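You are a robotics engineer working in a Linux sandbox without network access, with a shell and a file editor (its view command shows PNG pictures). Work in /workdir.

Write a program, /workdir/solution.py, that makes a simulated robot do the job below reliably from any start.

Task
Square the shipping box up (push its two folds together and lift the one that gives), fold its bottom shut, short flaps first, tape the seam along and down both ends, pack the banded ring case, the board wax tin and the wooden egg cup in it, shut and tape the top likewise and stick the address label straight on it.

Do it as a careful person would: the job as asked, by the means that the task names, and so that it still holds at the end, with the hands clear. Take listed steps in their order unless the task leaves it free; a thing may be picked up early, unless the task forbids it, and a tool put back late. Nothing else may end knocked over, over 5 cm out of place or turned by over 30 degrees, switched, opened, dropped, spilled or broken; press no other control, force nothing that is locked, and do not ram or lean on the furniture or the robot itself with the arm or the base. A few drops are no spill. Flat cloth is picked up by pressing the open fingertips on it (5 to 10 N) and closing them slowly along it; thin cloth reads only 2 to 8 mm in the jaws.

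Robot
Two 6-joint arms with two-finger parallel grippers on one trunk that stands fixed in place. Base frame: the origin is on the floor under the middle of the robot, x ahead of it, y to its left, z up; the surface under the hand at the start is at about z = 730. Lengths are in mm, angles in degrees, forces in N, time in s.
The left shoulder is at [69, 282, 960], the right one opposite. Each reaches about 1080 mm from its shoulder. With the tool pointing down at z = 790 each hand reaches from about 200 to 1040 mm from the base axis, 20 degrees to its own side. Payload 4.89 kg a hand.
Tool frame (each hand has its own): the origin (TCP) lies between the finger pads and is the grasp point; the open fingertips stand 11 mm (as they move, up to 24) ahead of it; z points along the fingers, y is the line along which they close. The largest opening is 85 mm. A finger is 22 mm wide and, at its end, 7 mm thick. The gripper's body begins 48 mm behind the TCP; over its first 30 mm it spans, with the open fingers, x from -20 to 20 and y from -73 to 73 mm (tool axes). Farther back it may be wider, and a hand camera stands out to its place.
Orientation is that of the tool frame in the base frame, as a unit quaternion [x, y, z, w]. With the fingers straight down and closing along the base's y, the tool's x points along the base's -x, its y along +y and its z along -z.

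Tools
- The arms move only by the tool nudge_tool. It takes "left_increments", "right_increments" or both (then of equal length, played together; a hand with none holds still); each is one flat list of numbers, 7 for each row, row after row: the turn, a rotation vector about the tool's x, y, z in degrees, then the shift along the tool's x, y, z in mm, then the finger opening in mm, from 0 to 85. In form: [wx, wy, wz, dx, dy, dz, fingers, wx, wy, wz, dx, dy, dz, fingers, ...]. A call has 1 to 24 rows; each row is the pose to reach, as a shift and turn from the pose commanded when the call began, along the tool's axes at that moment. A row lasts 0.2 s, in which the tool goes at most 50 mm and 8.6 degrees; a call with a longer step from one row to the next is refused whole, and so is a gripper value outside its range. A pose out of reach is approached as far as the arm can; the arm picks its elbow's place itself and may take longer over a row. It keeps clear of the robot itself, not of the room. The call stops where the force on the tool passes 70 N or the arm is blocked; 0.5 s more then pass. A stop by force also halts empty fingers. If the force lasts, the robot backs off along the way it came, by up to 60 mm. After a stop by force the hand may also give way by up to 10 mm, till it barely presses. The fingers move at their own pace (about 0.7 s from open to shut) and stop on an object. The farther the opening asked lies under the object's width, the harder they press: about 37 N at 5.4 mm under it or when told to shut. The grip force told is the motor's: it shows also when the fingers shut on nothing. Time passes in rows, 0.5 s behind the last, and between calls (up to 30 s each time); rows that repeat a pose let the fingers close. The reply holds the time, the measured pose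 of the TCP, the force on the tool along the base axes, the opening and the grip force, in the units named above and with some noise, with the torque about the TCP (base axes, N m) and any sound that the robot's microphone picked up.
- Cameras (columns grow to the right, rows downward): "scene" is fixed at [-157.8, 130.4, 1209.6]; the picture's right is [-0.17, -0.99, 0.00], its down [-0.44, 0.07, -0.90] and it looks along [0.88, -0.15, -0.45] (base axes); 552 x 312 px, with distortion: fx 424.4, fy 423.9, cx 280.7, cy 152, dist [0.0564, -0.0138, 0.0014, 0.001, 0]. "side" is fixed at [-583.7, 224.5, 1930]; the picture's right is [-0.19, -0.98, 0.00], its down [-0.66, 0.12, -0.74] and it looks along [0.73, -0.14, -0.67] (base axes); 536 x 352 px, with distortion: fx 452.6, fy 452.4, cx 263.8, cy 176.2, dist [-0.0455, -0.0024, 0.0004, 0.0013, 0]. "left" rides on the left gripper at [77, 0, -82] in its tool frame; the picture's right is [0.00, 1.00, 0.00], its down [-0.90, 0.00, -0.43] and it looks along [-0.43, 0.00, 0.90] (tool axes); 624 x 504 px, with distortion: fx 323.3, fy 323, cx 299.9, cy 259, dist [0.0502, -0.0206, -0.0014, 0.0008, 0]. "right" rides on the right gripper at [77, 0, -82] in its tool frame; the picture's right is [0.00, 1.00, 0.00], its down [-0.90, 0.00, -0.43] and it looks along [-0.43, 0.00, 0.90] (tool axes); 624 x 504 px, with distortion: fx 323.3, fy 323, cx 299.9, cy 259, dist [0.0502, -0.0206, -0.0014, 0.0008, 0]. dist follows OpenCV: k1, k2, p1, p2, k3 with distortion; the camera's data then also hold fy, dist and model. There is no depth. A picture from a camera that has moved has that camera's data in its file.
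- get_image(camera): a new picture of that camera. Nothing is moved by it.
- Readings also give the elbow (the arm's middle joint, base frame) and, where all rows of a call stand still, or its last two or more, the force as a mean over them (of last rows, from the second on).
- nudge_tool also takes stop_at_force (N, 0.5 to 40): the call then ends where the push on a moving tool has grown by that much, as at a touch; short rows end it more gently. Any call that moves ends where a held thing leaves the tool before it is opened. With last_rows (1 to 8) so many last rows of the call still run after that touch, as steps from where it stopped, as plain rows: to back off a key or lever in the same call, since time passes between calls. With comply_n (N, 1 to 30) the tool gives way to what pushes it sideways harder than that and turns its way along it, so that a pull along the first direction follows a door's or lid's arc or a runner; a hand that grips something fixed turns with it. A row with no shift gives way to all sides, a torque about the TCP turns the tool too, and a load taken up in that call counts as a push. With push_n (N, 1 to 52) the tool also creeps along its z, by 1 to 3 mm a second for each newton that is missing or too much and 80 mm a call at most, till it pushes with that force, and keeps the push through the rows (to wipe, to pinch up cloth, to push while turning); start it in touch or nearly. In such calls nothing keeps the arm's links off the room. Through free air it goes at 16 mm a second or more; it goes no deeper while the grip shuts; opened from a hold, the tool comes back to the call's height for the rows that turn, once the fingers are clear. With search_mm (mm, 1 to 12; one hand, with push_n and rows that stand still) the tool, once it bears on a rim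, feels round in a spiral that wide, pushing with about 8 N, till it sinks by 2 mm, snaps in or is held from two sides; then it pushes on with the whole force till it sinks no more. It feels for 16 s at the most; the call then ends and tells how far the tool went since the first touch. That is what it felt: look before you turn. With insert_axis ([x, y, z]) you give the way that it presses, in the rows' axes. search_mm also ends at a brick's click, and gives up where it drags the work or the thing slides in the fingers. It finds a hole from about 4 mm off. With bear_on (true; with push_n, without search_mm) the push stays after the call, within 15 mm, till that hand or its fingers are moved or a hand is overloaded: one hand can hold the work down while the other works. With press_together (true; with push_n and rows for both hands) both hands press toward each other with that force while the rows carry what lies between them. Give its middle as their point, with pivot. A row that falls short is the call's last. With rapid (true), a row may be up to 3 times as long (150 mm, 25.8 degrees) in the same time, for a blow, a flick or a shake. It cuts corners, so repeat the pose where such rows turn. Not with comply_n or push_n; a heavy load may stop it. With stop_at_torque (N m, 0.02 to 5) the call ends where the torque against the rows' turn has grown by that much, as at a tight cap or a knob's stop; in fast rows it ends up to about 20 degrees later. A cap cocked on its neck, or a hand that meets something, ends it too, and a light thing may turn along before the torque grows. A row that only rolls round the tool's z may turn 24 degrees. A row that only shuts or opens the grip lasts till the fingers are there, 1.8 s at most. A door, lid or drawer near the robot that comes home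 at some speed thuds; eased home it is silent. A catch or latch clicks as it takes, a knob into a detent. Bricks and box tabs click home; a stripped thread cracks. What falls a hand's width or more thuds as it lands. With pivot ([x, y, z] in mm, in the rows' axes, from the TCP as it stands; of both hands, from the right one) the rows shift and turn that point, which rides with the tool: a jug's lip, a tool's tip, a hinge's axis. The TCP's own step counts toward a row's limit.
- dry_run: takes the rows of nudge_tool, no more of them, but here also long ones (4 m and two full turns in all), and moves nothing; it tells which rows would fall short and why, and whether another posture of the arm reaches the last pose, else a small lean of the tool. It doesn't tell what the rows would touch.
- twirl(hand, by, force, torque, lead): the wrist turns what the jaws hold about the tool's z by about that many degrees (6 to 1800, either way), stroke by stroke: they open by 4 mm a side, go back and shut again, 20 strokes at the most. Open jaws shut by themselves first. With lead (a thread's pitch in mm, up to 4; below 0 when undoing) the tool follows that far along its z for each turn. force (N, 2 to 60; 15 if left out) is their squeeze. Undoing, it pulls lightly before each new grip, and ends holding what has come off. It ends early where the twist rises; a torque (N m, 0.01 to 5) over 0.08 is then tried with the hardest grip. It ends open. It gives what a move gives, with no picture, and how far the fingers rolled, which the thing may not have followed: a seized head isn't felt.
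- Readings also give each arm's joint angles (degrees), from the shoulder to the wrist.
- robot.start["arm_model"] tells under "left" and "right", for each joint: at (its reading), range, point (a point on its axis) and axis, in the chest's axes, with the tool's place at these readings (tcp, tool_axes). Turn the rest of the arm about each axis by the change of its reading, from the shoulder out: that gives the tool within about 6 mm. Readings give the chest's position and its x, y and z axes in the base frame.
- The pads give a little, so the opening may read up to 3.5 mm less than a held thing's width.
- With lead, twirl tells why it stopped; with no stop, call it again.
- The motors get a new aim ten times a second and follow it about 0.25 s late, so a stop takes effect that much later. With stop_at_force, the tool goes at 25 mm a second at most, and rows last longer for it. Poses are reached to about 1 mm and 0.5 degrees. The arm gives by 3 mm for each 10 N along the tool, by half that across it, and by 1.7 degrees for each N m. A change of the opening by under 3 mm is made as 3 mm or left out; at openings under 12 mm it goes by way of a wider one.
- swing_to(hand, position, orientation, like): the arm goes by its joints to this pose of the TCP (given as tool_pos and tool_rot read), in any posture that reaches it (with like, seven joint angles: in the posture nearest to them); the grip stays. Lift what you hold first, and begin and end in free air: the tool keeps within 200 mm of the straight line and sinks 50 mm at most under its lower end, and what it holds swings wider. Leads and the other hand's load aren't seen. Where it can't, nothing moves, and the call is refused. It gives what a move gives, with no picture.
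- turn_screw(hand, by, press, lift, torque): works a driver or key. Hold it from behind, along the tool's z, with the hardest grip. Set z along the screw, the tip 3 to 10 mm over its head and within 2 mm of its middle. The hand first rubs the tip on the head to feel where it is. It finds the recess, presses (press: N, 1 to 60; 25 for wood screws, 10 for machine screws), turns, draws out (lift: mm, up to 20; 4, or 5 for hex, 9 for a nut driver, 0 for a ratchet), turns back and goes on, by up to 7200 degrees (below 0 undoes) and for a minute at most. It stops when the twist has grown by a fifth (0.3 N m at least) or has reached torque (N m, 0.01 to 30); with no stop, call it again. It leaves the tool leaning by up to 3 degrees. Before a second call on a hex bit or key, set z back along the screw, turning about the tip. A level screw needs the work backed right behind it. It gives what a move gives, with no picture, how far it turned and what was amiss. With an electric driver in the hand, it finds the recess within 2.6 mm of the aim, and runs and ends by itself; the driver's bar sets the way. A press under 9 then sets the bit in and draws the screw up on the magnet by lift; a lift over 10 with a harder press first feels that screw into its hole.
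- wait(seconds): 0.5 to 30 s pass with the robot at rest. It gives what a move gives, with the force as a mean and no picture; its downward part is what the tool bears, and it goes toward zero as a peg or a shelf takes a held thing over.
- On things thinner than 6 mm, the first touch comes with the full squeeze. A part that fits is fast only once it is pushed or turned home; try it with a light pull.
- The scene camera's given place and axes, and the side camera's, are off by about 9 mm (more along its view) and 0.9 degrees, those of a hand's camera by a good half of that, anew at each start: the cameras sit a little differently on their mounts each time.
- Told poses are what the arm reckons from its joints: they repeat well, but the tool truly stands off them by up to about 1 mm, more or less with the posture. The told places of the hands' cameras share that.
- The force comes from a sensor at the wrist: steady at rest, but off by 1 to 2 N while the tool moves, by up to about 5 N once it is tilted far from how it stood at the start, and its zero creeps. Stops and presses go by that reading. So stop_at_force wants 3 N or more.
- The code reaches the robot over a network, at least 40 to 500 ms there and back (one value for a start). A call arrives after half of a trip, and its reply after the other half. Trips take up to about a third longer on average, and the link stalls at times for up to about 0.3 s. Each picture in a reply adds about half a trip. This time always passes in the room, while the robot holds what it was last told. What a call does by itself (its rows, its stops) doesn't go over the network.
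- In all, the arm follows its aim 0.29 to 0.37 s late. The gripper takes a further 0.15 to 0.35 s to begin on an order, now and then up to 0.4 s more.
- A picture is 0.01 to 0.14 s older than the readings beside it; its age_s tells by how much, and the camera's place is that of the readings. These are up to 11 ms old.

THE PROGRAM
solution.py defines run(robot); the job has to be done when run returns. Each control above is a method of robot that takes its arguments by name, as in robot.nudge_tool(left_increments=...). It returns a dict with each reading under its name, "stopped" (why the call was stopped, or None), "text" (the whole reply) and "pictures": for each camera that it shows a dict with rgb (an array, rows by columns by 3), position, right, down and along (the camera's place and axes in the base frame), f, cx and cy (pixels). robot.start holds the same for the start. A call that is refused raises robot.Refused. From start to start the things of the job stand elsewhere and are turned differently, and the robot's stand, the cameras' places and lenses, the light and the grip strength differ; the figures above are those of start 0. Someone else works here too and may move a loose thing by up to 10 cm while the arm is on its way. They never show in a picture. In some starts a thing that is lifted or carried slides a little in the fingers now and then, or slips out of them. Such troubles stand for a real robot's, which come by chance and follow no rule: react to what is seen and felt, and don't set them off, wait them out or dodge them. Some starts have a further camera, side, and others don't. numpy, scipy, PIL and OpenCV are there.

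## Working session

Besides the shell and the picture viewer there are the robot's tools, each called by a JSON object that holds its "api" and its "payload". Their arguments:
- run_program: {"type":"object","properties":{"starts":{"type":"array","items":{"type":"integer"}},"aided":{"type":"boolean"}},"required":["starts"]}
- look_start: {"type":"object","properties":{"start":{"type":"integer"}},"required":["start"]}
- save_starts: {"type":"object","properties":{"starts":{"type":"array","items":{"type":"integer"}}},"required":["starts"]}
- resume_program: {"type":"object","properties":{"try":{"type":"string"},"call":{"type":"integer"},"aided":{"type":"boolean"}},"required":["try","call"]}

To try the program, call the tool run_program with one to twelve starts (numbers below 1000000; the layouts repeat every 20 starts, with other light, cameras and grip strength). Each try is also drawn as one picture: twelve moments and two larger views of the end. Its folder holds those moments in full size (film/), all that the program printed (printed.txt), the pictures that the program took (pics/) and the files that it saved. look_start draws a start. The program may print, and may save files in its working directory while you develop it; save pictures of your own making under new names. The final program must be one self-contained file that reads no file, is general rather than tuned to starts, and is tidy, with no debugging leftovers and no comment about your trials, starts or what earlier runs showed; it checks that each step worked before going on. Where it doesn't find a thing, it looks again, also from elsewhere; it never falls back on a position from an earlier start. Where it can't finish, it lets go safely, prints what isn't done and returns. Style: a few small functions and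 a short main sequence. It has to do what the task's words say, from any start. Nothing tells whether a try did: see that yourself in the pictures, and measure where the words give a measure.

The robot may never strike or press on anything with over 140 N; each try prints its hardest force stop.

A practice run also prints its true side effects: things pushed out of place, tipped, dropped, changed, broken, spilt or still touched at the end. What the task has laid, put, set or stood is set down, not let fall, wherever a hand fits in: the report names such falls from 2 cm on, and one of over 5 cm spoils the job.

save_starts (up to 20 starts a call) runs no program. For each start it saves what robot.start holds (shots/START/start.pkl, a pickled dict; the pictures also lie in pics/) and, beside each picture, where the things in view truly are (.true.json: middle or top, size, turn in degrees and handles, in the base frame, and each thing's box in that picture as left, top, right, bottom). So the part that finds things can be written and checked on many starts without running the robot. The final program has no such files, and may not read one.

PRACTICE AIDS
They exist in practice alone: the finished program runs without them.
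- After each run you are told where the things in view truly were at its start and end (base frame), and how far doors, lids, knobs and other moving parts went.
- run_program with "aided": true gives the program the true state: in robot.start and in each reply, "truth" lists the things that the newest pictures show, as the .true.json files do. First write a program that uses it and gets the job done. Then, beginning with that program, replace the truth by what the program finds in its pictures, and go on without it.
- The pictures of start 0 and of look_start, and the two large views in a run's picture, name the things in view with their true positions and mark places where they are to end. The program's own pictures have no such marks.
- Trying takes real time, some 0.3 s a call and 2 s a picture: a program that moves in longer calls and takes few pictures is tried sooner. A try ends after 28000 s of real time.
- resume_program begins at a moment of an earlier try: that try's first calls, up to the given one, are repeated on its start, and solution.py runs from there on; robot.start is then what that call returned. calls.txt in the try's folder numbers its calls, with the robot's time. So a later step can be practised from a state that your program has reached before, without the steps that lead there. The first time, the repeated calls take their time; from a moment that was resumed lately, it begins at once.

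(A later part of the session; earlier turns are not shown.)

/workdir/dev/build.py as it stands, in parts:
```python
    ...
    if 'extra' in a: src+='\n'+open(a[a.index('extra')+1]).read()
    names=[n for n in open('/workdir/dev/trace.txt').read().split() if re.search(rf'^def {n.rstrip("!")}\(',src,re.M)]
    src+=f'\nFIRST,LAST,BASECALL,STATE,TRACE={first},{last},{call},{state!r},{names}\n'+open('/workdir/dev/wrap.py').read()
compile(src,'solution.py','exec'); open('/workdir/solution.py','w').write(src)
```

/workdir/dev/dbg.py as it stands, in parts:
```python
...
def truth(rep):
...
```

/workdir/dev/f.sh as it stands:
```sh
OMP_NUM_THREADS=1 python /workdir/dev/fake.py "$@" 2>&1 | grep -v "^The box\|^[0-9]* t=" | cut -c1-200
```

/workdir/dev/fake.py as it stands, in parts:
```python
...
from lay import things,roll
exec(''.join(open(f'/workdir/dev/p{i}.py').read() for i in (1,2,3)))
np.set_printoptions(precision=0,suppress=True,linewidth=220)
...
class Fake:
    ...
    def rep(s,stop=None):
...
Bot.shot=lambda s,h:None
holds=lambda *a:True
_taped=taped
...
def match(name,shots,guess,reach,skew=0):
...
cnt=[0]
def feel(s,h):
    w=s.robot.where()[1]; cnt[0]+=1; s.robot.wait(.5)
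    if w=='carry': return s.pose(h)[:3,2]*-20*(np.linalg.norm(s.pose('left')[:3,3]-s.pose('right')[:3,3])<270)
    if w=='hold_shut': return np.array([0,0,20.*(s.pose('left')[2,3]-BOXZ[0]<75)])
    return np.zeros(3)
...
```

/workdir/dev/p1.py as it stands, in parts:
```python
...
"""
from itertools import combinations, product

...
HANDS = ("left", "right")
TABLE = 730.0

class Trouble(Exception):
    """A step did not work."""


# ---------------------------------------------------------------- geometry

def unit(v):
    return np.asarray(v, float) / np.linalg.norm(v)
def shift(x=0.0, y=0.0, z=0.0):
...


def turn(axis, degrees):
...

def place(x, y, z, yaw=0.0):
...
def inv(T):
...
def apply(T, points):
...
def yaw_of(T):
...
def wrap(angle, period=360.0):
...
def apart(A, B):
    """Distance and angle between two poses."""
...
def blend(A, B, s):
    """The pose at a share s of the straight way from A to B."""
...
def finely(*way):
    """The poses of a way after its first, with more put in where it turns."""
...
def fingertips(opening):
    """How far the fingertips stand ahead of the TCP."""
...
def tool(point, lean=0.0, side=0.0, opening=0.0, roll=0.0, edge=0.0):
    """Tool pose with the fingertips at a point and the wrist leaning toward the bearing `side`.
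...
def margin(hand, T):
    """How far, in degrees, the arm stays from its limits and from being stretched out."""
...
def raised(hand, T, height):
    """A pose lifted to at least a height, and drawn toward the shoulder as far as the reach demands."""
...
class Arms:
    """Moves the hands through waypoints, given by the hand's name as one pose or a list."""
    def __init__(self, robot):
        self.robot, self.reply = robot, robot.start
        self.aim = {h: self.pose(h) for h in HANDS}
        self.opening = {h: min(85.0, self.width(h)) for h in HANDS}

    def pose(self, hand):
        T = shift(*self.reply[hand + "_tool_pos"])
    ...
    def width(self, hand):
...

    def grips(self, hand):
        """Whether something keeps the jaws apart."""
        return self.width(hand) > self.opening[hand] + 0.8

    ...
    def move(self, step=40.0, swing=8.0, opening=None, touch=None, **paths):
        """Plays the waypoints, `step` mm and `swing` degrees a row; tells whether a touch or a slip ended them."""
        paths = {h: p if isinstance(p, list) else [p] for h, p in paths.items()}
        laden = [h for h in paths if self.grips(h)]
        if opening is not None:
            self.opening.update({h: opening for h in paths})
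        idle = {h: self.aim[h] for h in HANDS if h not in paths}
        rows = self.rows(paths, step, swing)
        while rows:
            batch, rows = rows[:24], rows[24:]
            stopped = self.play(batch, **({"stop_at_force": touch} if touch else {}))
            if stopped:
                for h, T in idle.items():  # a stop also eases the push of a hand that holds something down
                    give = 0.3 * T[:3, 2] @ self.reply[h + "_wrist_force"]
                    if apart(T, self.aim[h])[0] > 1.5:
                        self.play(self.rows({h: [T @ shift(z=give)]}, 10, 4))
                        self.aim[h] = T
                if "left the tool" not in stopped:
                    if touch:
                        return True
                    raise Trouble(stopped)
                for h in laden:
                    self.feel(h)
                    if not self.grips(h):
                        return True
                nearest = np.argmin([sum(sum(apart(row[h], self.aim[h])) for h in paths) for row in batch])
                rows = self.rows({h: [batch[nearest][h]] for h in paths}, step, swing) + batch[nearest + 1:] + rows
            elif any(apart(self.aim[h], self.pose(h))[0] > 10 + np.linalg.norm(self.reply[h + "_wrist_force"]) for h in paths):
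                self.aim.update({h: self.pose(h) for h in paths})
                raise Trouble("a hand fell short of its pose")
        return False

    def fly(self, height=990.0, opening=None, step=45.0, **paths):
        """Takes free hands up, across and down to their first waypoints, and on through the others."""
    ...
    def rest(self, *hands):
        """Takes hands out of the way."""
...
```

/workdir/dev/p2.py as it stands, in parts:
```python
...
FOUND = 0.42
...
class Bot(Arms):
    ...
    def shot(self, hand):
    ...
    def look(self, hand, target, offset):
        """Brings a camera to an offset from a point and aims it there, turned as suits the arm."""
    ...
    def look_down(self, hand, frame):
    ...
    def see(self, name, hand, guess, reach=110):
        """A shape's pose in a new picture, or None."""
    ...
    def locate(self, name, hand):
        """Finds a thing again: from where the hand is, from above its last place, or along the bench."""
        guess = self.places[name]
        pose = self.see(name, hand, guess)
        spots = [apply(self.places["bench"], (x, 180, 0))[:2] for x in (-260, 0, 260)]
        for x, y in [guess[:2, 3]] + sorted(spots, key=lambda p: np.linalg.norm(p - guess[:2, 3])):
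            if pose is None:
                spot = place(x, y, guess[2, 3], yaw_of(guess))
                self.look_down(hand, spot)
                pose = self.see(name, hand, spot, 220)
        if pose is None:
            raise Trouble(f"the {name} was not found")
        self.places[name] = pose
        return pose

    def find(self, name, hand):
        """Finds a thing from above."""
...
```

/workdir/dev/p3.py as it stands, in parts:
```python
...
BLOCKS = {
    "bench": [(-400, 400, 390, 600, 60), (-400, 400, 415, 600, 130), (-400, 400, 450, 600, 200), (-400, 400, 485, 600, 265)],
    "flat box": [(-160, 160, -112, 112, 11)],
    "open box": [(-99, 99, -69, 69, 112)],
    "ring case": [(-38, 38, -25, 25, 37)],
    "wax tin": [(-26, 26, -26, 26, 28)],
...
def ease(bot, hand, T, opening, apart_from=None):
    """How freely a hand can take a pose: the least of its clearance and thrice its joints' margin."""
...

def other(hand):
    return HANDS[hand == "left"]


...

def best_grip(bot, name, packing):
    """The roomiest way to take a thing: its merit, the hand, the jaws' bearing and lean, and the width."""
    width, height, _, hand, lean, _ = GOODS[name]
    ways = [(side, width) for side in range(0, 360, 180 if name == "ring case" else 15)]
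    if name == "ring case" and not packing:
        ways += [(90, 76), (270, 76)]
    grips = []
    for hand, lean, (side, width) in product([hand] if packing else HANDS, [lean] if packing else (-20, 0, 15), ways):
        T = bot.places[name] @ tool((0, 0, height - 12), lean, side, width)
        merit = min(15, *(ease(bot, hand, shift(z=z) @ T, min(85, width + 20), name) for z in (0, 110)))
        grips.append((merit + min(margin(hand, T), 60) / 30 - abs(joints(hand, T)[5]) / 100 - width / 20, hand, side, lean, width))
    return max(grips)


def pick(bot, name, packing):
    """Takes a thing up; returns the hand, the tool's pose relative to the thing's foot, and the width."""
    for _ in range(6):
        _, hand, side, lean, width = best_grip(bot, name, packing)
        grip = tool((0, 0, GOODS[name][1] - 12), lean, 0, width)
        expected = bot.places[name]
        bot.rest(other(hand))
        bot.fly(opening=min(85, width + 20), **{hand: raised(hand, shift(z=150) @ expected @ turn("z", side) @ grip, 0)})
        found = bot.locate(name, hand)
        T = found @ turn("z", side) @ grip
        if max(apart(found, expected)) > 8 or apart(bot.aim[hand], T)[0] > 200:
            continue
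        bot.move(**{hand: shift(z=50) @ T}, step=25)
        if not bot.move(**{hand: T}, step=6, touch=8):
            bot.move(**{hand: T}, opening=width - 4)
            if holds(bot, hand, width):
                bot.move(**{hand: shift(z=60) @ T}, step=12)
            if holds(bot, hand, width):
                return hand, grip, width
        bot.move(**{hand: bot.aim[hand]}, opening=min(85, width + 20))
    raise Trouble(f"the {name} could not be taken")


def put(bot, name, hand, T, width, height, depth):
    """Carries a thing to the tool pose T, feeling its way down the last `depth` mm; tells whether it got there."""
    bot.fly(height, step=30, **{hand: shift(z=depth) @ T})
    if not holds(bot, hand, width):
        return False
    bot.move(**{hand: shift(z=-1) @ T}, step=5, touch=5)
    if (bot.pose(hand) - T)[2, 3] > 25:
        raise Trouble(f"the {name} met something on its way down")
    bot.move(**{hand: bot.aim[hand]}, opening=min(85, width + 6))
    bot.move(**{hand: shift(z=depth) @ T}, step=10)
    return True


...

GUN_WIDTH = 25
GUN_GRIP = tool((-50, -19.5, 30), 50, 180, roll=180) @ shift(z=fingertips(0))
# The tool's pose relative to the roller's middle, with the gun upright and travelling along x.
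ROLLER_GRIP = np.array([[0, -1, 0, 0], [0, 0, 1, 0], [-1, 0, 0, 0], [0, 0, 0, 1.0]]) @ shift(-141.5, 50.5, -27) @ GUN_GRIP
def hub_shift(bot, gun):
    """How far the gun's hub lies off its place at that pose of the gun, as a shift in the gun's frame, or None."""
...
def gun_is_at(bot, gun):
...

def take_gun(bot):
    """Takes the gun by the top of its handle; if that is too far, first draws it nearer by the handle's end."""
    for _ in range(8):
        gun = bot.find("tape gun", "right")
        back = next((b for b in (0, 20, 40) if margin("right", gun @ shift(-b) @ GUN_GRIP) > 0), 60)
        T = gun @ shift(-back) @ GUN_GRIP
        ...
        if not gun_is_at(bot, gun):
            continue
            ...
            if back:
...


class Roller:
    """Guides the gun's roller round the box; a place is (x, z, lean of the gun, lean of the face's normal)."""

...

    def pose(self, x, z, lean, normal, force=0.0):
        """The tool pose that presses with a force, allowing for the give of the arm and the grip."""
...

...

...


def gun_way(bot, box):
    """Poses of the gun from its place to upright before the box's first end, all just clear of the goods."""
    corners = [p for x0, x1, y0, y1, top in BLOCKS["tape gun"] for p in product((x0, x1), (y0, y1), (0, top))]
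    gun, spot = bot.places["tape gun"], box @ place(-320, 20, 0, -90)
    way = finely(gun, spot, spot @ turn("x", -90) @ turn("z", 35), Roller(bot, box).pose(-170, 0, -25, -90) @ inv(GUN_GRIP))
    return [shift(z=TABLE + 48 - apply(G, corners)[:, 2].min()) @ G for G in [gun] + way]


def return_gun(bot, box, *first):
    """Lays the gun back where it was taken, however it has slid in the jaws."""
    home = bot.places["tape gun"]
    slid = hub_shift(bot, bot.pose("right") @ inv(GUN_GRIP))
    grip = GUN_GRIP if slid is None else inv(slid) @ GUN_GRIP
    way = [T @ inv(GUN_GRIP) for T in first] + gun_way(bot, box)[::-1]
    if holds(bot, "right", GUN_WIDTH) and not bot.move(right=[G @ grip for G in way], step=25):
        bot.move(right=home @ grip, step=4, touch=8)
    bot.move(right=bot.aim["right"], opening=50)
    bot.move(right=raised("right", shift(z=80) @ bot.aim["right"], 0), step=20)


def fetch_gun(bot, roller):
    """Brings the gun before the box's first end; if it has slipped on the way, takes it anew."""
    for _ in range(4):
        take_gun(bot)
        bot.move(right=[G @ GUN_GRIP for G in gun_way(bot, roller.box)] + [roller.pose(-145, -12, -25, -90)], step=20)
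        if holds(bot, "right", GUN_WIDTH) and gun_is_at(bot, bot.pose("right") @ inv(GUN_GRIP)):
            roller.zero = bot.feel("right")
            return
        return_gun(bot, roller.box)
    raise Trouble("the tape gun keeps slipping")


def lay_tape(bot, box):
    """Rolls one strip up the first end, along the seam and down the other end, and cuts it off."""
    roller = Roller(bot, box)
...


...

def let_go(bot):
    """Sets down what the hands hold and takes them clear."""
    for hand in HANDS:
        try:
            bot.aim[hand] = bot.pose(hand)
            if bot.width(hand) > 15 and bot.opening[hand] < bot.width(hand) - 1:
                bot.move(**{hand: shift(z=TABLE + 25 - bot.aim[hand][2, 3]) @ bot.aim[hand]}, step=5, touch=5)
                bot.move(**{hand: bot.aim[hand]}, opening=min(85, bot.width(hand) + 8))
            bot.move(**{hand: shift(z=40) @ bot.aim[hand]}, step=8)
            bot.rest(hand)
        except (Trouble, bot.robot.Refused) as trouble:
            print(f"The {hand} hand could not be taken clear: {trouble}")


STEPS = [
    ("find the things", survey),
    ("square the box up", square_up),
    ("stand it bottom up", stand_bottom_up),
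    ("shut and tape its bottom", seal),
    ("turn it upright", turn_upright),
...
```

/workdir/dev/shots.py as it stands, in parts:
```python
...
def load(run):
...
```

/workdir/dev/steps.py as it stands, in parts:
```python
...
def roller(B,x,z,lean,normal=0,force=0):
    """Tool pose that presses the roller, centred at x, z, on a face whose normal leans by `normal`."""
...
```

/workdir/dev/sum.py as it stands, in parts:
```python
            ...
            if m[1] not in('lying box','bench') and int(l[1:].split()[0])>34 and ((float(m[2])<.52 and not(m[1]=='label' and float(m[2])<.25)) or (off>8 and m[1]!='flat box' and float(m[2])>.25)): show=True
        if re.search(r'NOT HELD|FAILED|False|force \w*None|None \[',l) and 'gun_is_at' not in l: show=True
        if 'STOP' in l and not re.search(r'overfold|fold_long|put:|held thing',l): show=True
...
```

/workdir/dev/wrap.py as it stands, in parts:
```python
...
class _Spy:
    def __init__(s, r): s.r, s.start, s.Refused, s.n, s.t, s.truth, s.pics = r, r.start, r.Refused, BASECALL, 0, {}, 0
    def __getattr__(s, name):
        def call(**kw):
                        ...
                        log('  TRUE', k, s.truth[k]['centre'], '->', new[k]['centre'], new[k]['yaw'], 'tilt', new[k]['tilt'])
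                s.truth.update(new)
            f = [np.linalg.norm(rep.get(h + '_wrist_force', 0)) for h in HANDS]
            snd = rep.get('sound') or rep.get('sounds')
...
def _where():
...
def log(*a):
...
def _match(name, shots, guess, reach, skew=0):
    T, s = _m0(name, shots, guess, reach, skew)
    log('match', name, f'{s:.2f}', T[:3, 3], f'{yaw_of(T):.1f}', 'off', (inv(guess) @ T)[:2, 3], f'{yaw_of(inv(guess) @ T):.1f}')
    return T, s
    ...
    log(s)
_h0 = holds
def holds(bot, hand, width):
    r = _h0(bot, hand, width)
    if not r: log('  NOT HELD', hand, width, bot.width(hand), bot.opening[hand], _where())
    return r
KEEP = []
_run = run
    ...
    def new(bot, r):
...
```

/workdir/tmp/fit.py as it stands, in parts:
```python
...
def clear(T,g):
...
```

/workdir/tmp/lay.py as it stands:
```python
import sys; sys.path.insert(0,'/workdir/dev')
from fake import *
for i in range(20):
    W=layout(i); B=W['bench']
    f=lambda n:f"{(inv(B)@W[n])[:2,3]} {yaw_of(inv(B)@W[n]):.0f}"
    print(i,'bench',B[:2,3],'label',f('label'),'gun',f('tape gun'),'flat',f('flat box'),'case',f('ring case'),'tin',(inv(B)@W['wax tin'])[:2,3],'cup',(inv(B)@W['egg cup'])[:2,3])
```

View /workdir/tmp/a.png

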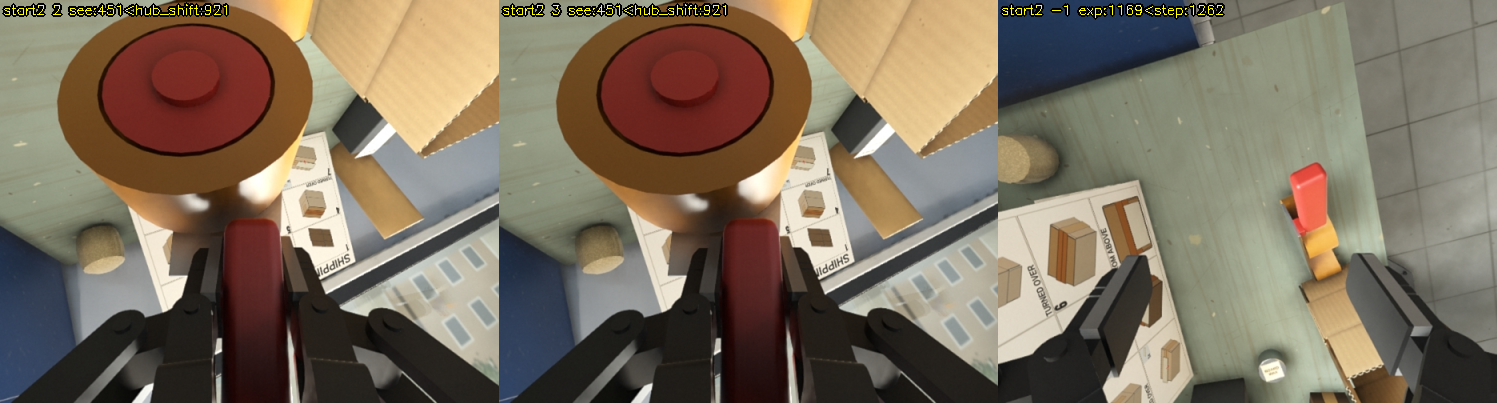

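```bash
cd /workdir && for d in runs/052* runs/053*; do echo "-- $d"; awk '/===== 2/{exit} /match flat box|> drag|> turn_flat|> park|raise_fold|TRUE/' $d/log.txt | cut -c1-130 | sed 's/match //' ; done 2>&1 | grep -v "^.*TRUE.*tilt [1-9]" | head -150
```

```text
-- runs/052_start0
[30 56s] flat box 0.66 [617. -36. 730.] -22.8 off [-77.7 -40.7] 22.5
[33 69s] flat box 0.68 [616.5 -35.5 730. ] -22.5 off [-0.7  0.3] 0.3
[33 69s] > park ring case
[40 86s]   TRUE banded ring case [747.0, -316.0, 749.0] -> [746.0, -316.0, 808.0] -132.0 tilt 0
[41 87s]   TRUE banded ring case [746.0, -316.0, 808.0] -> [746.0, -316.0, 852.0] -132.0 tilt 0
[42 89s]   TRUE banded ring case [746.0, -316.0, 852.0] -> [794.0, -357.0, 782.0] -135.0 tilt 0
[43 92s]   TRUE banded ring case [794.0, -357.0, 782.0] -> [794.0, -357.0, 749.0] -135.0 tilt 0
[47 97s] > drag_flat
[54 113s] flat box 0.67 [ 637.5 -127.1  730. ] -24.6 off [-2.7  5.3] -2.1
[54 113s] > turn_flat -20.70898048034701
[64 140s] flat box 0.67 [ 635.8 -129.2  730. ] -41.7 off [-0.7 -2.7] -17.2
[64 140s] > raise_fold 28
[69 161s] raise_fold:715<square_up:767 force None [33.8 41.1] 
[70 162s]   feel right [ 28.9 -26.1   9.2] raise_fold:717
[72 170s] < raise_fold False
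[77 181s] flat box 0.66 [ 634.8 -127.9  730. ] -42.0 off [-1.7  0.3] -0.3
[77 181s] > raise_fold 33
[83 203s]   feel right [ 11.8 -12.1   9.4] raise_fold:717
[87 217s] < raise_fold True
-- runs/052_start10
[30 49s] flat box 0.64 [ 835.8 -131.2  730. ] -66.0 off [ 45.3 -51.7] -20.7
[39 76s] flat box 0.68 [ 835.8 -130.4  730. ] -66.0 off [-0.7  0.3] 0.0
[39 76s] > park egg cup
[46 90s]   TRUE wooden egg cup [554.0, 60.0, 750.0] -> [553.0, 60.0, 810.0] 150.0 tilt 0
[47 92s]   TRUE wooden egg cup [553.0, 60.0, 810.0] -> [553.0, 60.0, 851.0] 150.0 tilt 0
[48 93s]   TRUE wooden egg cup [553.0, 60.0, 851.0] -> [471.0, 81.0, 786.0] 151.0 tilt 0
[49 96s]   TRUE wooden egg cup [471.0, 81.0, 786.0] -> [471.0, 81.0, 750.0] 151.0 tilt 0
[53 100s] > park ring case
[60 114s]   TRUE banded ring case [897.0, -330.0, 749.0] -> [897.0, -330.0, 809.0] 162.0 tilt 0
[61 115s]   TRUE banded ring case [897.0, -330.0, 809.0] -> [897.0, -330.0, 852.0] 162.0 tilt 0
[62 121s]   TRUE banded ring case [897.0, -330.0, 852.0] -> [565.0, 143.0, 781.0] 166.0 tilt 0
[63 123s]   TRUE banded ring case [565.0, 143.0, 781.0] -> [565.0, 143.0, 749.0] 166.0 tilt 0
[67 128s] > park wax tin
[74 140s]   TRUE board wax tin [706.0, 67.0, 744.0] -> [706.0, 67.0, 803.0] -44.0 tilt 0
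[75 141s]   TRUE board wax tin [706.0, 67.0, 803.0] -> [706.0, 67.0, 859.0] -44.0 tilt 0
[76 143s]   TRUE board wax tin [706.0, 67.0, 859.0] -> [796.0, 122.0, 779.0] 2.0 tilt 0
[77 146s]   TRUE board wax tin [796.0, 122.0, 779.0] -> [796.0, 122.0, 744.0] 2.0 tilt 0
[81 150s] > drag_flat
[88 163s] flat box 0.68 [ 779.8 -133.7  730. ] -67.2 off [1.3 1.3] -1.2
[88 163s] > turn_flat 21.892350793509706
[99 189s] flat box 0.67 [ 778.4 -134.6  730. ] -50.0 off [ 0.3 -1.7] 17.2
[99 189s] > raise_fold 28
[105 210s]   feel right [ 10.5 -12.7   9.3] raise_fold:717
[109 223s] < raise_fold True
-- runs/052_start15
[30 61s] flat box 0.65 [ 572.2 -158.7  730. ] -17.8 off [-73.7 -59.7] 27.2
[33 74s] flat box 0.65 [ 571.6 -158.2  730. ] -17.8 off [-0.7  0.3] -0.0
[33 74s] > park ring case
[40 90s]   TRUE banded ring case [736.0, -334.0, 749.0] -> [735.0, -335.0, 808.0] 78.0 tilt 0
[47 105s] > drag_flat
[54 122s] flat box 0.67 [ 606.5 -236.6  730. ] -17.2 off [1.3 3.3] 0.6
[54 122s] > turn_flat -27.809202359323137
[64 153s] flat box 0.64 [ 605.6 -233.9  730. ] -44.4 off [-1.7  2.3] -27.2
[64 153s] > raise_fold 28
[70 176s]   feel right [ 11.3 -10.6   8.6] raise_fold:717
[74 191s] < raise_fold True
-- runs/052_start18
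[30 54s] flat box 0.67 [710.9 -42.8 730. ] 41.4 off [-5.7 21.3] 86.4
[33 68s] flat box 0.67 [710.1 -43.  730. ] 41.4 off [-0.7  0.3] -0.0
[33 68s] > park egg cup
[40 86s]   TRUE wooden egg cup [497.0, 51.0, 750.0] -> [497.0, 51.0, 811.0] -173.0 tilt 0
[47 97s] > park ring case
[54 112s]   TRUE banded ring case [816.0, -168.0, 749.0] -> [816.0, -168.0, 809.0] 38.0 tilt 0
[55 113s]   TRUE banded ring case [816.0, -168.0, 809.0] -> [816.0, -168.0, 861.0] 38.0 tilt 0
[61 125s] > drag_flat
[68 143s] flat box 0.64 [ 641.6 -124.6  730. ] 42.9 off [8.3 3.3] 1.5
[68 143s] > turn_flat -87.86524575232946
[79 174s] flat box 0.60 [ 640.1 -126.9  730. ] -42.0 off [-2.7 -0.7] -84.9
[79 174s] > raise_fold 28
[85 195s]   feel right [ 11.5 -11.8   9.7] raise_fold:717
[89 209s] < raise_fold True
-- runs/052_start2
[30 57s] flat box 0.65 [ 690.7 -214.9  730. ] -80.5 off [  0.3 -62.7] -35.5
[33 70s] flat box 0.67 [ 691.  -214.1  730. ] -80.5 off [-0.7  0.3] -0.0
[33 70s] > park ring case
[40 86s]   TRUE banded ring case [888.0, -304.0, 749.0] -> [888.0, -304.0, 808.0] 37.0 tilt 0
[41 87s]   TRUE banded ring case [888.0, -304.0, 808.0] -> [888.0, -304.0, 853.0] 37.0 tilt 0
[42 93s]   TRUE banded ring case [888.0, -304.0, 853.0] -> [483.0, 58.0, 781.0] 29.0 tilt 0
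[43 96s]   TRUE banded ring case [483.0, 58.0, 781.0] -> [484.0, 58.0, 749.0] 29.0 tilt 0
-- runs/052_start8
[30 56s] flat box 0.64 [652.6  -5.  730. ] 150.8 off [-73.7 -42.7] -164.2
[33 70s] flat box 0.66 [652.6  -4.2 730. ] 151.1 off [ 0.3 -0.7] 0.3
[33 70s] > drag_flat
[40 88s] flat box 0.63 [672.1 -87.4 730. ] 152.6 off [ 5.3 -8.7] 1.5
[40 88s] > turn_flat 162.41757548157864
[50 116s] flat box 0.66 [675.7 -86.3 730. ] -123.4 off [-2.7 -2.7] 84.0
[50 116s] > turn_flat 78.39828324702796
[60 143s] flat box 0.64 [670.8 -90.7 730. ] -49.7 off [ 6.3 -1.7] 73.7
[60 143s] > raise_fold 28
[66 165s]   feel right [  9.  -13.5   8.8] raise_fold:717
[70 179s] < raise_fold True
-- runs/053_start1
[30 61s] flat box 0.65 [ 708.  -122.6  730. ] -61.9 off [ 46.3 -86.7] -16.9
[33 75s] flat box 0.66 [ 707.1 -122.3  730. ] -61.9 off [-0.7 -0.7] 0.0
[33 75s] > park wax tin
[40 93s]   TRUE board wax tin [531.0, 117.0, 744.0] -> [531.0, 116.0, 804.0] -154.0 tilt 0
[41 94s]   TRUE board wax tin [531.0, 116.0, 804.0] -> [530.0, 116.0, 857.0] -154.0 tilt 0
[43 99s]   TRUE board wax tin [511.0, 124.0, 777.0] -> [512.0, 124.0, 744.0] -154.0 tilt 0
[47 104s] > drag_flat
[54 120s] flat box 0.67 [ 674.3 -100.8  730. ] -61.3 off [ 1.3 -0.7] 0.6
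[54 120s] > turn_flat 16.271341805986935
[65 150s] flat box 0.65 [ 673.5 -102.7  730. ] -48.3 off [ 1.3 -1.7] 13.0
[65 150s] > raise_fold 28
[71 173s]   feel right [ 10.4 -12.8   8.3] raise_fold:725
[75 188s] < raise_fold True
-- runs/053_start10
[30 49s] flat box 0.64 [ 836.4 -130.   730. ] -66.0 off [ 43.3 -50.7] -21.0
[39 77s] flat box 0.68 [ 835. -131.  730.] -66.0 off [ 0.3 -1.7] 0.0
[39 77s] > park egg cup
[46 92s]   TRUE wooden egg cup [554.0, 59.0, 750.0] -> [554.0, 59.0, 810.0] 150.0 tilt 0
[47 93s]   TRUE wooden egg cup [554.0, 59.0, 810.0] -> [554.0, 59.0, 852.0] 150.0 tilt 0
[48 95s]   TRUE wooden egg cup [554.0, 59.0, 852.0] -> [470.0, 78.0, 786.0] 150.0 tilt 0
[49 97s]   TRUE wooden egg cup [470.0, 78.0, 786.0] -> [470.0, 78.0, 750.0] 150.0 tilt 0
[53 101s] > park ring case
[60 116s]   TRUE banded ring case [896.0, -331.0, 749.0] -> [897.0, -331.0, 808.0] 162.0 tilt 0
[61 117s]   TRUE banded ring case [897.0, -331.0, 808.0] -> [897.0, -331.0, 854.0] 162.0 tilt 0
[62 122s]   TRUE banded ring case [897.0, -331.0, 854.0] -> [567.0, 142.0, 785.0] 165.0 tilt 0
[63 124s]   TRUE banded ring case [567.0, 142.0, 785.0] -> [567.0, 141.0, 749.0] 165.0 tilt 0
[67 129s] > park wax tin
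[74 141s]   TRUE board wax tin [706.0, 68.0, 744.0] -> [705.0, 68.0, 804.0] -43.0 tilt 0
[75 142s]   TRUE board wax tin [705.0, 68.0, 804.0] -> [705.0, 68.0, 858.0] -43.0 tilt 0
[76 144s]   TRUE board wax tin [705.0, 68.0, 858.0] -> [797.0, 120.0, 779.0] 2.0 tilt 0
[77 147s]   TRUE board wax tin [797.0, 120.0, 779.0] -> [797.0, 120.0, 744.0] 2.0 tilt 0
[81 151s] > drag_flat
[88 165s] flat box 0.68 [ 781.6 -133.6  730. ] -67.5 off [0.3 2.3] -1.5
[88 165s] > turn_flat 22.484035950091027
[99 190s] flat box 0.67 [ 780.2 -134.6  730. ] -49.1 off [ 0.3 -1.7] 18.3
[99 190s] > raise_fold 28
[105 211s]   feel right [ 10.8 -13.7  10.3] raise_fold:725
[109 224s] < raise_fold True
-- runs/053_start11
[30 54s] flat box 0.71 [ 671.5 -188.1  730. ] -45.6 off [ 17.3 -59.7] -0.6
[33 67s] flat box 0.71 [ 672.  -188.1  730. ] -45.6 off [0.3 0.3] 0.0
[33 67s] > park ring case
[40 83s]   TRUE banded ring case [816.0, -342.0, 749.0] -> [816.0, -342.0, 808.0] 27.0 tilt 0
[41 84s]   TRUE banded ring case [816.0, -342.0, 808.0] -> [816.0, -342.0, 852.0] 27.0 tilt 0
[42 86s]   TRUE banded ring case [816.0, -342.0, 852.0] -> [787.0, -416.0, 784.0] 30.0 tilt 0
[43 88s]   TRUE banded ring case [787.0, -416.0, 784.0] -> [787.0, -416.0, 749.0] 30.0 tilt 0
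[47 93s] > park wax tin
[56 113s]   TRUE board wax tin [459.0, -43.0, 744.0] -> [459.0, -43.0, 804.0] 125.0 tilt 0
[57 114s]   TRUE board wax tin [459.0, -43.0, 804.0] -> [459.0, -43.0, 859.0] 125.0 tilt 0
[59 119s]   TRUE board wax tin [412.0, -67.0, 778.0] -> [412.0, -67.0, 744.0] 125.0 tilt 0
[65 129s] > drag_flat
[72 143s] flat box 0.71 [ 641.1 -201.5  730. ] -46.2 off [-0.7  3.3] -0.6
[72 143s] > raise_fold 28
[79 166s]   feel right [ 11.7 -11.7  11.2] raise_fold:725
[83 180s] < raise_fold True
-- runs/053_start15
[30 62s] flat box 0.63 [ 572.9 -158.   730. ] -17.8 off [-73.7 -58.7] 27.2
```

```bash
cd /workdir && awk '/===== 1/,/===== 2/' runs/053_start15/log.txt | cut -c1-170; grep -h "raise_fold" runs/05[23]*/log.txt | grep -v "> raise\|< raise" | cut -c1-110
```

```text
[30 62s] ===== 1 square the box up
[33 75s]   pic 8 T [510.0, -138.0, 732.0] -18.0 0 bw=178 lw=2 rw=2
[33 75s] match flat box 0.64 [ 572.3 -157.5  730. ] -18.1 off [-0.7  0.3] -0.3
[33 75s] > park ring case
[33 75s] > pick ring case
[36 82s]   pic 9 T [510.0, -138.0, 732.0] -18.0 0 bw=178 lw=2 rw=2
[36 82s] match ring case 0.75 [ 735.4 -334.7  730. ] -102.9 off [0.5 0.5] -1.3
[40 92s]   TRUE banded ring case [735.0, -335.0, 749.0] -> [735.0, -336.0, 808.0] 78.0 tilt 0
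[40 92s] > put ring case right 76 880 35
[41 94s]   TRUE banded ring case [735.0, -336.0, 808.0] -> [735.0, -336.0, 860.0] 78.0 tilt 0
[42 99s]   TRUE banded ring case [735.0, -336.0, 860.0] -> [422.0, 68.0, 784.0] 91.0 tilt 0
[43 102s]   TRUE banded ring case [422.0, 68.0, 784.0] -> [423.0, 68.0, 749.0] 91.0 tilt 0
[43 102s] put:613<park:632 STOP stopped in row 8 (right hand): the force on the tool changed by as muc [0.8 1.7] 
[46 107s] < put True
[48 109s]   pic 10 T [510.0, -138.0, 732.0] -18.0 0 bw=178 lw=2 rw=2
[48 109s] match ring case 0.76 [422.   67.7 730. ] -90.0 off [ 0.5 -0.5] -0.0
[48 109s] > drag_flat
[55 126s]   pic 11 T [543.0, -219.0, 732.0] -18.0 0 bw=178 lw=2 rw=2
[55 126s] match flat box 0.65 [ 604.9 -238.2  730. ] -17.8 off [0.3 1.3] 0.3
[55 126s] > turn_flat -27.21751720274179
[65 156s]   pic 12 T [555.0, -191.0, 732.0] -42.0 0 btf=1 bw=178 lw=2 rw=2
[65 156s] match flat box 0.62 [ 603.4 -234.2  730. ] -42.0 off [-2.7  3.3] -24.3
[65 156s] > raise_fold 28
[70 178s] raise_fold:723<square_up:769 force None [33.8 40.5] 
[71 180s] feel:177<_feel:1202 force None [34.7 39.7] 
[71 180s]   feel right [ 28.  -27.    9.3] raise_fold:725
[73 188s] < raise_fold False
[78 200s]   pic 13 T [554.0, -190.0, 732.0] -42.0 0 btf=1 bw=178 lw=2 rw=2
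[78 200s] match flat box 0.63 [ 602.4 -232.8  730. ] -42.0 off [-1.7  0.3] 0.0
[78 200s] > raise_fold 33
[82 217s] raise_fold:723<square_up:769 force None [33.8 36.6] 
[83 222s] raise_fold:723<square_up:769 force None [37.1 45.3] 
[84 224s] feel:177<_feel:1202 force None [38.1 44.6] 
[84 224s]   feel right [ 31.9 -29.4  10.6] raise_fold:725
[86 232s] < raise_fold False
[91 244s]   pic 14 T [553.0, -191.0, 732.0] -42.0 0 bw=178 lw=2 rw=2
[91 244s] match flat box 0.63 [ 602.2 -233.6  730. ] -42.0 off [ 0.3 -0.7] 0.0
[91 244s] > raise_fold 36
[97 268s]   feel right [ 11.8 -12.1   9.4] raise_fold:725
[101 282s] < raise_fold True
[101 282s] > overfold
[106 295s] overfold:742<square_up:775 STOP stopped in row 7 (left hand): the force on the tool changed by as much [4.5 0.2] 
[110 308s] overfold:747<square_up:775 STOP stopped in row 16 (right hand): the force on the tool changed by as mu [4.6 1.7] 
[116 328s] < overfold True
[119 333s]   pic 15 T [557.0, -163.0, 732.0] -55.0 0 bw=94 lw=86 rw=86
[119 333s] match lying box 0.62 [ 563.1 -170.3  795. ] -55.8 off [-22.2  20.8] -13.7
[119 333s] match lying box 0.33 [ 551.6 -164.   778.6] -55.8 off [-84.2  17.8] -13.7
[119 333s] match lying box 0.33 [ 556.8 -183.5  757.9] -56.5 off [-94.2   6.8] -14.5
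[119 333s] ===== 2 stand it bottom up
[69 161s] raise_fold:715<square_up:767 force None [33.8 41.1] 
[70 162s]   feel right [ 28.9 -26.1   9.2] raise_fold:717
[83 203s]   feel right [ 11.8 -12.1   9.4] raise_fold:717
[105 210s]   feel right [ 10.5 -12.7   9.3] raise_fold:717
[70 176s]   feel right [ 11.3 -10.6   8.6] raise_fold:717
[85 195s]   feel right [ 11.5 -11.8   9.7] raise_fold:717
[66 165s]   feel right [  9.  -13.5   8.8] raise_fold:717
[71 173s]   feel right [ 10.4 -12.8   8.3] raise_fold:725
[105 211s]   feel right [ 10.8 -13.7  10.3] raise_fold:725
[79 166s]   feel right [ 11.7 -11.7  11.2] raise_fold:725
[70 178s] raise_fold:723<square_up:769 force None [33.8 40.5] 
[71 180s]   feel right [ 28.  -27.    9.3] raise_fold:725
[82 217s] raise_fold:723<square_up:769 force None [33.8 36.6] 
[83 222s] raise_fold:723<square_up:769 force None [37.1 45.3] 
[84 224s]   feel right [ 31.9 -29.4  10.6] raise_fold:725
[97 268s]   feel right [ 11.8 -12.1   9.4] raise_fold:725
[56 154s]   feel right [ 11.9 -11.9  10.6] raise_fold:725
[93 212s]   feel right [10.  -9.8  8.1] raise_fold:725
[70 169s]   feel right [ 11.2 -15.2   9.8] raise_fold:725
[66 167s]   feel right [ 10.5 -13.4  10.1] raise_fold:725
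```

```bash
cd /workdir && cp -r dev /tmp/dev_bak_055 && python - <<'E'
import re
def sub(f,a,b,n=1):
    s=open(f).read(); assert s.count(a)==n,(s.count(a),a); open(f,'w').write(s.replace(a,b))
def between(f,a,b,new):
    s=open(f).read(); i=s.index(a); j=s.index(b,i); open(f,'w').write(s[:i]+new+s[j:])
p1,p2,p3=(f'dev/p{i}.py' for i in (1,2,3))
# ---- arms
sub(p1,'''        self.opening = {h: min(85.0, self.width(h)) for h in HANDS}
''','''        self.opening = {h: min(85.0, self.width(h)) for h in HANDS}
        self.load = {}  # per hand, the width of what it has grasped
''')
between(p1,'    def grips(self, hand):','    def feel(','''    def holds(self, hand):
        """Whether what a hand has grasped still keeps its jaws apart."""
        return hand in self.load and max(self.opening[hand] + 0.8, self.load[hand] - 4) < self.width(hand) < self.load[hand] + 2

    def jaws(self, hand, opening):
        self.move(**{hand: self.aim[hand]}, opening=opening)

    def grasp(self, hand, width, squeeze):
        """Shuts the jaws to `squeeze` mm under a thing's width; tells whether they hold it."""
        self.jaws(hand, width - squeeze)
        self.load[hand] = width
        return self.holds(hand)

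''')
sub(p1,'''        laden = [h for h in paths if self.grips(h)]
        if opening is not None:
            self.opening.update({h: opening for h in paths})
''','''        if opening is not None:
            self.opening.update({h: min(85.0, opening) for h in paths})
            self.load = {h: width for h, width in self.load.items() if h not in paths}
''')
sub(p1,'''                for h in laden:
                    self.feel(h)
                    if not self.grips(h):
''','''                for h in self.load.keys() & paths:
                    self.feel(h)
                    if not self.holds(h):
''')
sub(p1,'''class Trouble(Exception):
    """A step did not work."""
''','''class Trouble(Exception):
    """A step did not work."""


def other(hand):
    return HANDS[hand == "left"]
''')
# ---- vision
sub(p2,'''        for x, y in [guess[:2, 3]] + sorted(spots, key=lambda p: np.linalg.norm(p - guess[:2, 3])):
''','''        spots = [p for p in spots if np.linalg.norm(p - self.pose(other(hand))[:2, 3]) > 250]
        for x, y in [guess[:2, 3]] + sorted(spots, key=lambda p: np.linalg.norm(p - guess[:2, 3])):
''')
# ---- goods
between(p3,'def other(hand):','def best_grip','')
sub(p3,'''        bot.fly(opening=min(85, width + 20), **''','''        bot.fly(opening=width + 20, **''')
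between(p3,'''        if not bot.move(**{hand: T}, step=6, touch=8):''','''    raise Trouble(f"the {name} could not be taken")''','''        if not bot.move(**{hand: T}, step=6, touch=8) and bot.grasp(hand, width, 4):
            bot.move(**{hand: shift(z=60) @ T}, step=12)
            if bot.holds(hand):
                return hand, grip, width
        bot.jaws(hand, width + 20)
''')
sub(p3,'''    if not holds(bot, hand, width):
        return False''','''    if not bot.holds(hand):
        return False''')
sub(p3,'''bot.move(**{hand: bot.aim[hand]}, opening=min(85, width + 6))''','''bot.jaws(hand, width + 6)''')
# ---- gun
between(p3,'GUN_WIDTH = 25','# The tool\'s pose relative to the roller','''def handle_grip(back=0, lean=50, roll=180):
    """The tool's pose on the gun's handle, `back` mm from its top."""
    return tool((-50 - back, -19.5, 30), lean, 180, roll=roll) @ shift(z=fingertips(0))


GUN_GRIP = handle_grip()
GUN_CORNERS = [p for x0, x1, y0, y1, top in BLOCKS["tape gun"] for p in product((x0, x1), (y0, y1), (0, top))]
''')
between(p3,'def take_gun(bot):','class Roller:','''def grip_gun(bot, gun, grip):
    """Closes the right hand on the handle, if the gun still lies there; tells whether it holds it."""
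    bot.fly(880, opening=50, right=[raised("right", shift(z=z) @ gun @ grip, 0) for z in (130, 45)])
    if grip is GUN_GRIP and not gun_is_at(bot, gun):
        return False
    return not bot.move(right=gun @ grip, step=6, touch=10) and bot.grasp("right", 25, 25)


def leave_gun(bot):
    bot.jaws("right", 50)
    bot.move(right=raised("right", shift(z=80) @ bot.aim["right"], 0), step=20)


def move_gun(bot, gun, goal):
    """Moves the lying gun toward a pose, as far as one grip lets the arm go; by the handle's end it is only slid."""
    def feasible(back, lean, roll):
        grip, lift = handle_grip(back, lean, roll), shift(z=0 if back else 48)
        way = [gun] + [lift @ blend(gun, goal, s) for s in np.linspace(0, 1, 18)]
        way = list(takewhile(lambda G: ease(bot, "right", G @ grip, 50, "tape gun") > 0, way))
        return len(way) - back / 100 - abs(lean - 25) / 1000, grip, way

    _, grip, way = max((feasible(*g) for g in product((0, 20, 40, 60), range(-25, 51, 25), (0, 180))), key=lambda f: f[0])
    if len(way) < 3:
        raise Trouble("the tape gun lies out of reach")
    if grip_gun(bot, gun, grip) and not bot.move(right=[G @ grip for G in way], step=15):
        bot.places["tape gun"] = place(*way[-1][:2, 3], TABLE, yaw_of(way[-1]))
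        bot.move(right=bot.places["tape gun"] @ grip, step=4, touch=8)
    leave_gun(bot)


def take_gun(bot):
    """Takes the gun by the top of its handle, first drawing it nearer if that is out of reach."""
    for _ in range(8):
        gun = bot.find("tape gun", "right")
        if margin("right", gun @ GUN_GRIP) < 0:
            move_gun(bot, gun, shift(-14) @ gun)
        elif grip_gun(bot, gun, GUN_GRIP):
            return
        else:
            leave_gun(bot)
    raise Trouble("the tape gun could not be taken")


def tip_gun(bot, held):
    """If the gun that fell from a pose stands on its edge, tips it over so that the hub is up again."""
    spot = place(*held[:2, 3], TABLE + 54, np.degrees(np.arctan2(held[1, 2], held[0, 2])))
    bot.look("right", spot[:3, 3], spot[:3, :3] @ (220, 0, 270))
    shots = [bot.shot("right")]
    hub, score = max((match("hub", shots, spot @ turn("z", a) @ shift(x) @ turn("y", 90), (6, 170))
                      for a, x in product(range(-45, 46, 15), range(-80, 81, 8))), key=lambda found: found[1])
    if score > FOUND:
        finger = lambda x, z: hub @ turn("y", -90) @ tool((55 + x, 0, z), 25)
        bot.fly(opening=0, right=[finger(40, 130), finger(35, 35)])
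        bot.move(right=finger(-55, 35), step=4)
        bot.places["tape gun"] = place(*hub[:2, 3], TABLE)


def retrieve_gun(bot):
    """Brings the gun back to its place after it has slipped out of the hand."""
    home, held = bot.places["tape gun"], bot.pose("right") @ inv(GUN_GRIP)
    leave_gun(bot)
    bot.places["tape gun"] = place(*held[:2, 3], TABLE)
    bot.look_down("right", bot.places["tape gun"])
    if bot.see("tape gun", "right", bot.places["tape gun"], 220) is None:
        tip_gun(bot, held)
    for _ in range(5):
        gun = bot.find("tape gun", "right")
        if max(apart(gun, home)) < 12:
            return
        move_gun(bot, gun, home)
    raise Trouble("the tape gun could not be put back")


''')
between(p3,'def gun_way(bot, box):','def lay_tape','''def gun_way(bot, box):
    """Poses of the gun from its place to upright before the box's first end, all just clear of the goods."""
    gun, spot = bot.places["tape gun"], box @ place(-320, 20, 0, -90)
    way = finely(gun, spot, spot @ turn("x", -90) @ turn("z", 35), Roller(bot, box).pose(-170, 0, -25, -90) @ inv(GUN_GRIP))
    return [shift(z=TABLE + 48 - apply(G, GUN_CORNERS)[:, 2].min()) @ G for G in [gun] + way]


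def return_gun(bot, box, *first):
    """Lays the gun back where it was taken, by way of some first tool poses and however it has slid in the jaws."""
    if bot.holds("right"):
        slid = hub_shift(bot, bot.pose("right") @ inv(GUN_GRIP))
        grip = GUN_GRIP if slid is None else inv(slid) @ GUN_GRIP
        way = [T @ inv(GUN_GRIP) for T in first] + gun_way(bot, box)[::-1]
        if not bot.move(right=[G @ grip for G in way], step=25):
            bot.move(right=bot.places["tape gun"] @ grip, step=4, touch=8)
    if bot.holds("right"):
        leave_gun(bot)
    else:
        retrieve_gun(bot)


def fetch_gun(bot, roller):
    """Brings the gun before the box's first end; if it has slipped on the way, takes it anew."""
    for _ in range(5):
        take_gun(bot)
        bot.move(right=[G @ GUN_GRIP for G in gun_way(bot, roller.box)] + [roller.pose(-145, -12, -25, -90)], step=20)
        if bot.holds("right") and gun_is_at(bot, bot.pose("right") @ inv(GUN_GRIP)):
            roller.zero = bot.feel("right")
            return
        return_gun(bot, roller.box)
    raise Trouble("the tape gun keeps slipping")


''')
sub(p1,'from itertools import combinations, product','from itertools import combinations, product, takewhile')
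# ---- let go
between(p3,'def let_go(bot):','STEPS = [','''def let_go(bot):
    """Sets down what the hands hold and takes them clear."""
    bot.aim = {h: bot.pose(h) for h in HANDS}
    with suppress(Trouble, bot.robot.Refused):
        if bot.load:
            bot.move(step=5, touch=5, **{h: shift(z=TABLE + 25 - bot.aim[h][2, 3]) @ bot.aim[h] for h in bot.load})
        for h in list(bot.load):
            bot.jaws(h, bot.width(h) + 8)
    with suppress(Trouble, bot.robot.Refused):
        bot.move(step=8, **{h: raised(h, bot.aim[h] @ shift(z=-50), 0) for h in HANDS})
    for h in HANDS:
        with suppress(Trouble, bot.robot.Refused):
            bot.rest(h)


''')
sub(p1,'from itertools import','from contextlib import suppress\nfrom itertools import')
sub('dev/wrap.py','''_h0 = holds
def holds(bot, hand, width):
    r = _h0(bot, hand, width)
    if not r: log('  NOT HELD', hand, width, bot.width(hand), bot.opening[hand], _where())
    return r
''','''_h0 = Arms.holds
def _holds(bot, hand):
    r = _h0(bot, hand)
    if not r: log('  NOT HELD', hand, bot.load.get(hand), bot.width(hand), bot.opening[hand], _where())
    return r
Arms.holds = _holds
''')
sub('dev/wrap.py','''    log('match', name''','''    if 'tip_gun' not in _where() or s > .4: log('match', name''')
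sub('dev/wrap.py','''                s.truth.update(new)
''','''                for k in new:
                    if k in s.truth and 'centre' in new[k] and not k.startswith('shipping box ') and np.linalg.norm(np.subtract(new[k]['centre'], s.truth[k]['centre'])) > 12:
                        d = min(np.linalg.norm(np.subtract(r[h + '_tool_pos'], t[k]['centre'])) for h in HANDS for r, t in ((rep, new), (s.last, s.truth)))
                        if d > (200 if k == 'shipping box' else 110): log('  JUMP', k, s.truth[k]['centre'], '->', new[k]['centre'], new[k]['yaw'], 'hand', round(d), _where())
                s.truth.update(new)
            s.last = {**s.last, **{k: v for k, v in rep.items() if k.endswith('_tool_pos')}}
''')
sub('dev/wrap.py','''BASECALL, 0, {}, 0''','''BASECALL, 0, {}, 0; s.last = {k: v for k, v in r.start.items() if k.endswith('_tool_pos')}''')
sub('dev/fake.py','holds=lambda *a:True','Arms.holds=lambda *a:True')
sub('dev/sum.py',"NOT HELD|FAILED","JUMP|retrieve|move_gun|NOT HELD|FAILED")
open('dev/trace.txt','a').write(' retrieve_gun move_gun tip_gun\n')
E
grep -n "holds(\|min(85" dev/p3.py
cat > tmp/x1.py <<'E'
def exp(bot):
    box = bot.places['open box'] @ turn('z', 180)
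    bot.rest('left')
    for drop in DROPS:
        take_gun(bot)
        way = gun_way(bot, box)
        poses = [G @ GUN_GRIP for G in way]
        k = int(drop * len(way))
        bot.move(right=poses[:k + 1], step=20)
        log('DROP at', drop, SPY.truth['red tape gun'])
        bot.move(right=bot.aim['right'], opening=40)
        retrieve_gun(bot)
        log('BACK', SPY.truth['red tape gun'])
DROPS = (0.3, 0.45, 0.55, 0.7, 0.85, 0.99)
STEPS[:] = [('x', exp)] * 4
E
python dev/build.py from 053_start2 3 last 3 extra tmp/x1.py
```

```text
106:        merit = min(15, *(ease(bot, hand, shift(z=z) @ T, min(85, width + 20), name) for z in (0, 110)))
126:            if bot.holds(hand):
135:    if not bot.holds(hand):
560:    if bot.holds("right"):
566:    if bot.holds("right"):
577:        if bot.holds("right") and gun_is_at(bot, bot.pose("right") @ inv(GUN_GRIP)):
resume 053_start2 131
```

{"api": "resume_program", "payload": {"try": "053_start2", "call": 131, "aided": true}}

```text
start 2: the program ran to its end; ended at 406 s after 36 calls; force stops 0; side effects: none; picture: runs/056_start2/film.png
truly, at the start (base frame, mm): shipping box middle [680.0, -149.0, 732.0], turned -81.0 degrees; banded ring case middle [888.0, -304.0, 748.0], turned 36.0 degrees; shipping box inside top [641.0, -156.0, 798.0], turned -81.0 degrees; board wax tin middle [641.0, 27.0, 744.0], turned -130.0 degrees; wooden egg cup middle [471.0, -64.0, 750.0], turned -77.0 degrees; address label middle [670.0, 166.0, 805.0], turned -51.0 degrees; wrapping paper roll middle [760.0, 293.0, 855.0], turned -45.0 degrees; shipping box right bottom flap middle [633.0, -319.0, 734.0], turned to -0.0 degrees (shut 90.0, open 0.0); shipping box back bottom flap middle [624.0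, -290.0, 740.0], turned to 0.0 degrees (shut 90.0, open 0.0); label feeder middle [672.0, 168.0, 767.0], turned -51.0 degrees; shipping box right wall middle [707.0, -307.0, 734.0], turned to 2.0 degrees (shut 90.0, open 0.0); shipping box back wall middle [702.0, -277.0, 740.0], turned to 178.0 degrees (shut 90.0, open 0.0); shipping box right top flap middle [780.0, -295.0, 734.0], turned to -0.0 degrees (shut 90.0, open 0.0); shipping box back top flap middle [779.0, -264.0, 740.0], turned to 0.0 degrees (shut 90.0, open 0.0); shipping box front bottom flap middle [603.0, -162.0, 732.0], turned to 0.0 degrees (shut 90.0, open 0.0); shipping box left bottom flap middle [602.0, -132.0, 738.0], turned to 0.0 degrees (shut 90.0, open 0.0)
truly, at the end (base frame, mm): shipping box middle [575.0, -242.0, 841.0], turned -33.0 degrees; banded ring case middle [482.0, 57.0, 748.0], turned 30.0 degrees; shipping box inside top [611.0, -186.0, 881.0], turned -33.0 degrees; board wax tin middle [641.0, 27.0, 744.0], turned -130.0 degrees; wooden egg cup middle [471.0, -64.0, 750.0], turned -77.0 degrees; address label middle [670.0, 166.0, 805.0], turned -51.0 degrees; shipping box front bottom flap middle [575.0, -242.0, 920.0], turned to -0.0 degrees (shut 90.0, open 0.0); shipping box left bottom flap middle [530.0, -134.0, 916.0], turned to 0.1 degrees (shut 90.0, open 0.0); shipping box right bottom flap middle [692.0, -239.0, 916.0], turned to -0.0 degrees (shut 90.0, open 0.0); shipping box front top flap middle [575.0, -242.0, 763.0], turned to 0.5 degrees (shut 90.0, open 0.0); shipping box left wall middle [530.0, -134.0, 841.0], turned to 89.7 degrees (shut 90.0, open 0.0); shipping box right wall middle [693.0, -239.0, 841.0], turned to 89.7 degrees (shut 90.0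, open 0.0); shipping box back bottom flap middle [648.0, -131.0, 920.0], turned to 0.1 degrees (shut 90.0, open 0.0); wrapping paper roll middle [760.0, 293.0, 855.0], turned -45.0 degrees; shipping box left top flap middle [530.0, -134.0, 767.0], turned to 0.0 degrees (shut 90.0, open 0.0); shipping box back wall middle [648.0, -131.0, 841.0], turned to 90.3 degrees (shut 90.0, open 0.0)
truly, parts that move: shipping box right bottom flap turns from 90 (shut) to 0 (open) degrees: -0 at the start, -0 to -0 on the way, -0 at the end; shipping box back bottom flap turns from 90 (shut) to 0 (open) degrees: 0 at the start, 0 to 0.1 on the way, 0.1 at the end; shipping box right wall turns from 90 (shut) to 0 (open) degrees: 2 at the start, 2 to 89.7 on the way, 89.7 at the end; shipping box back wall turns from 90 (shut) to 0 (open) degrees: 178 at the start, 90.3 to 178 on the way, 90.3 at the end; shipping box right top flap turns from 90 (shut) to 0 (open) degrees: -0 at the start, -0.1 to -0 on the way, -0.1 at the end; shipping box back top flap turns from 90 (shut) to 0 (open) degrees: 0 at the start, 0 to 0.6 on the way, 0.6 at the end; shipping box front bottom flap turns from 90 (shut) to 0 (open) degrees: 0 at the start, 0 to 0 on the way, -0 at the end; shipping box left bottom flap turns from 90 (shut) to 0 (open) degrees: 0 at the start, 0 to 0.1 on the way, 0.1 at the end
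Stopped: the tape gun lies out of reach. Not done: x.
calls 167, 406 s
```

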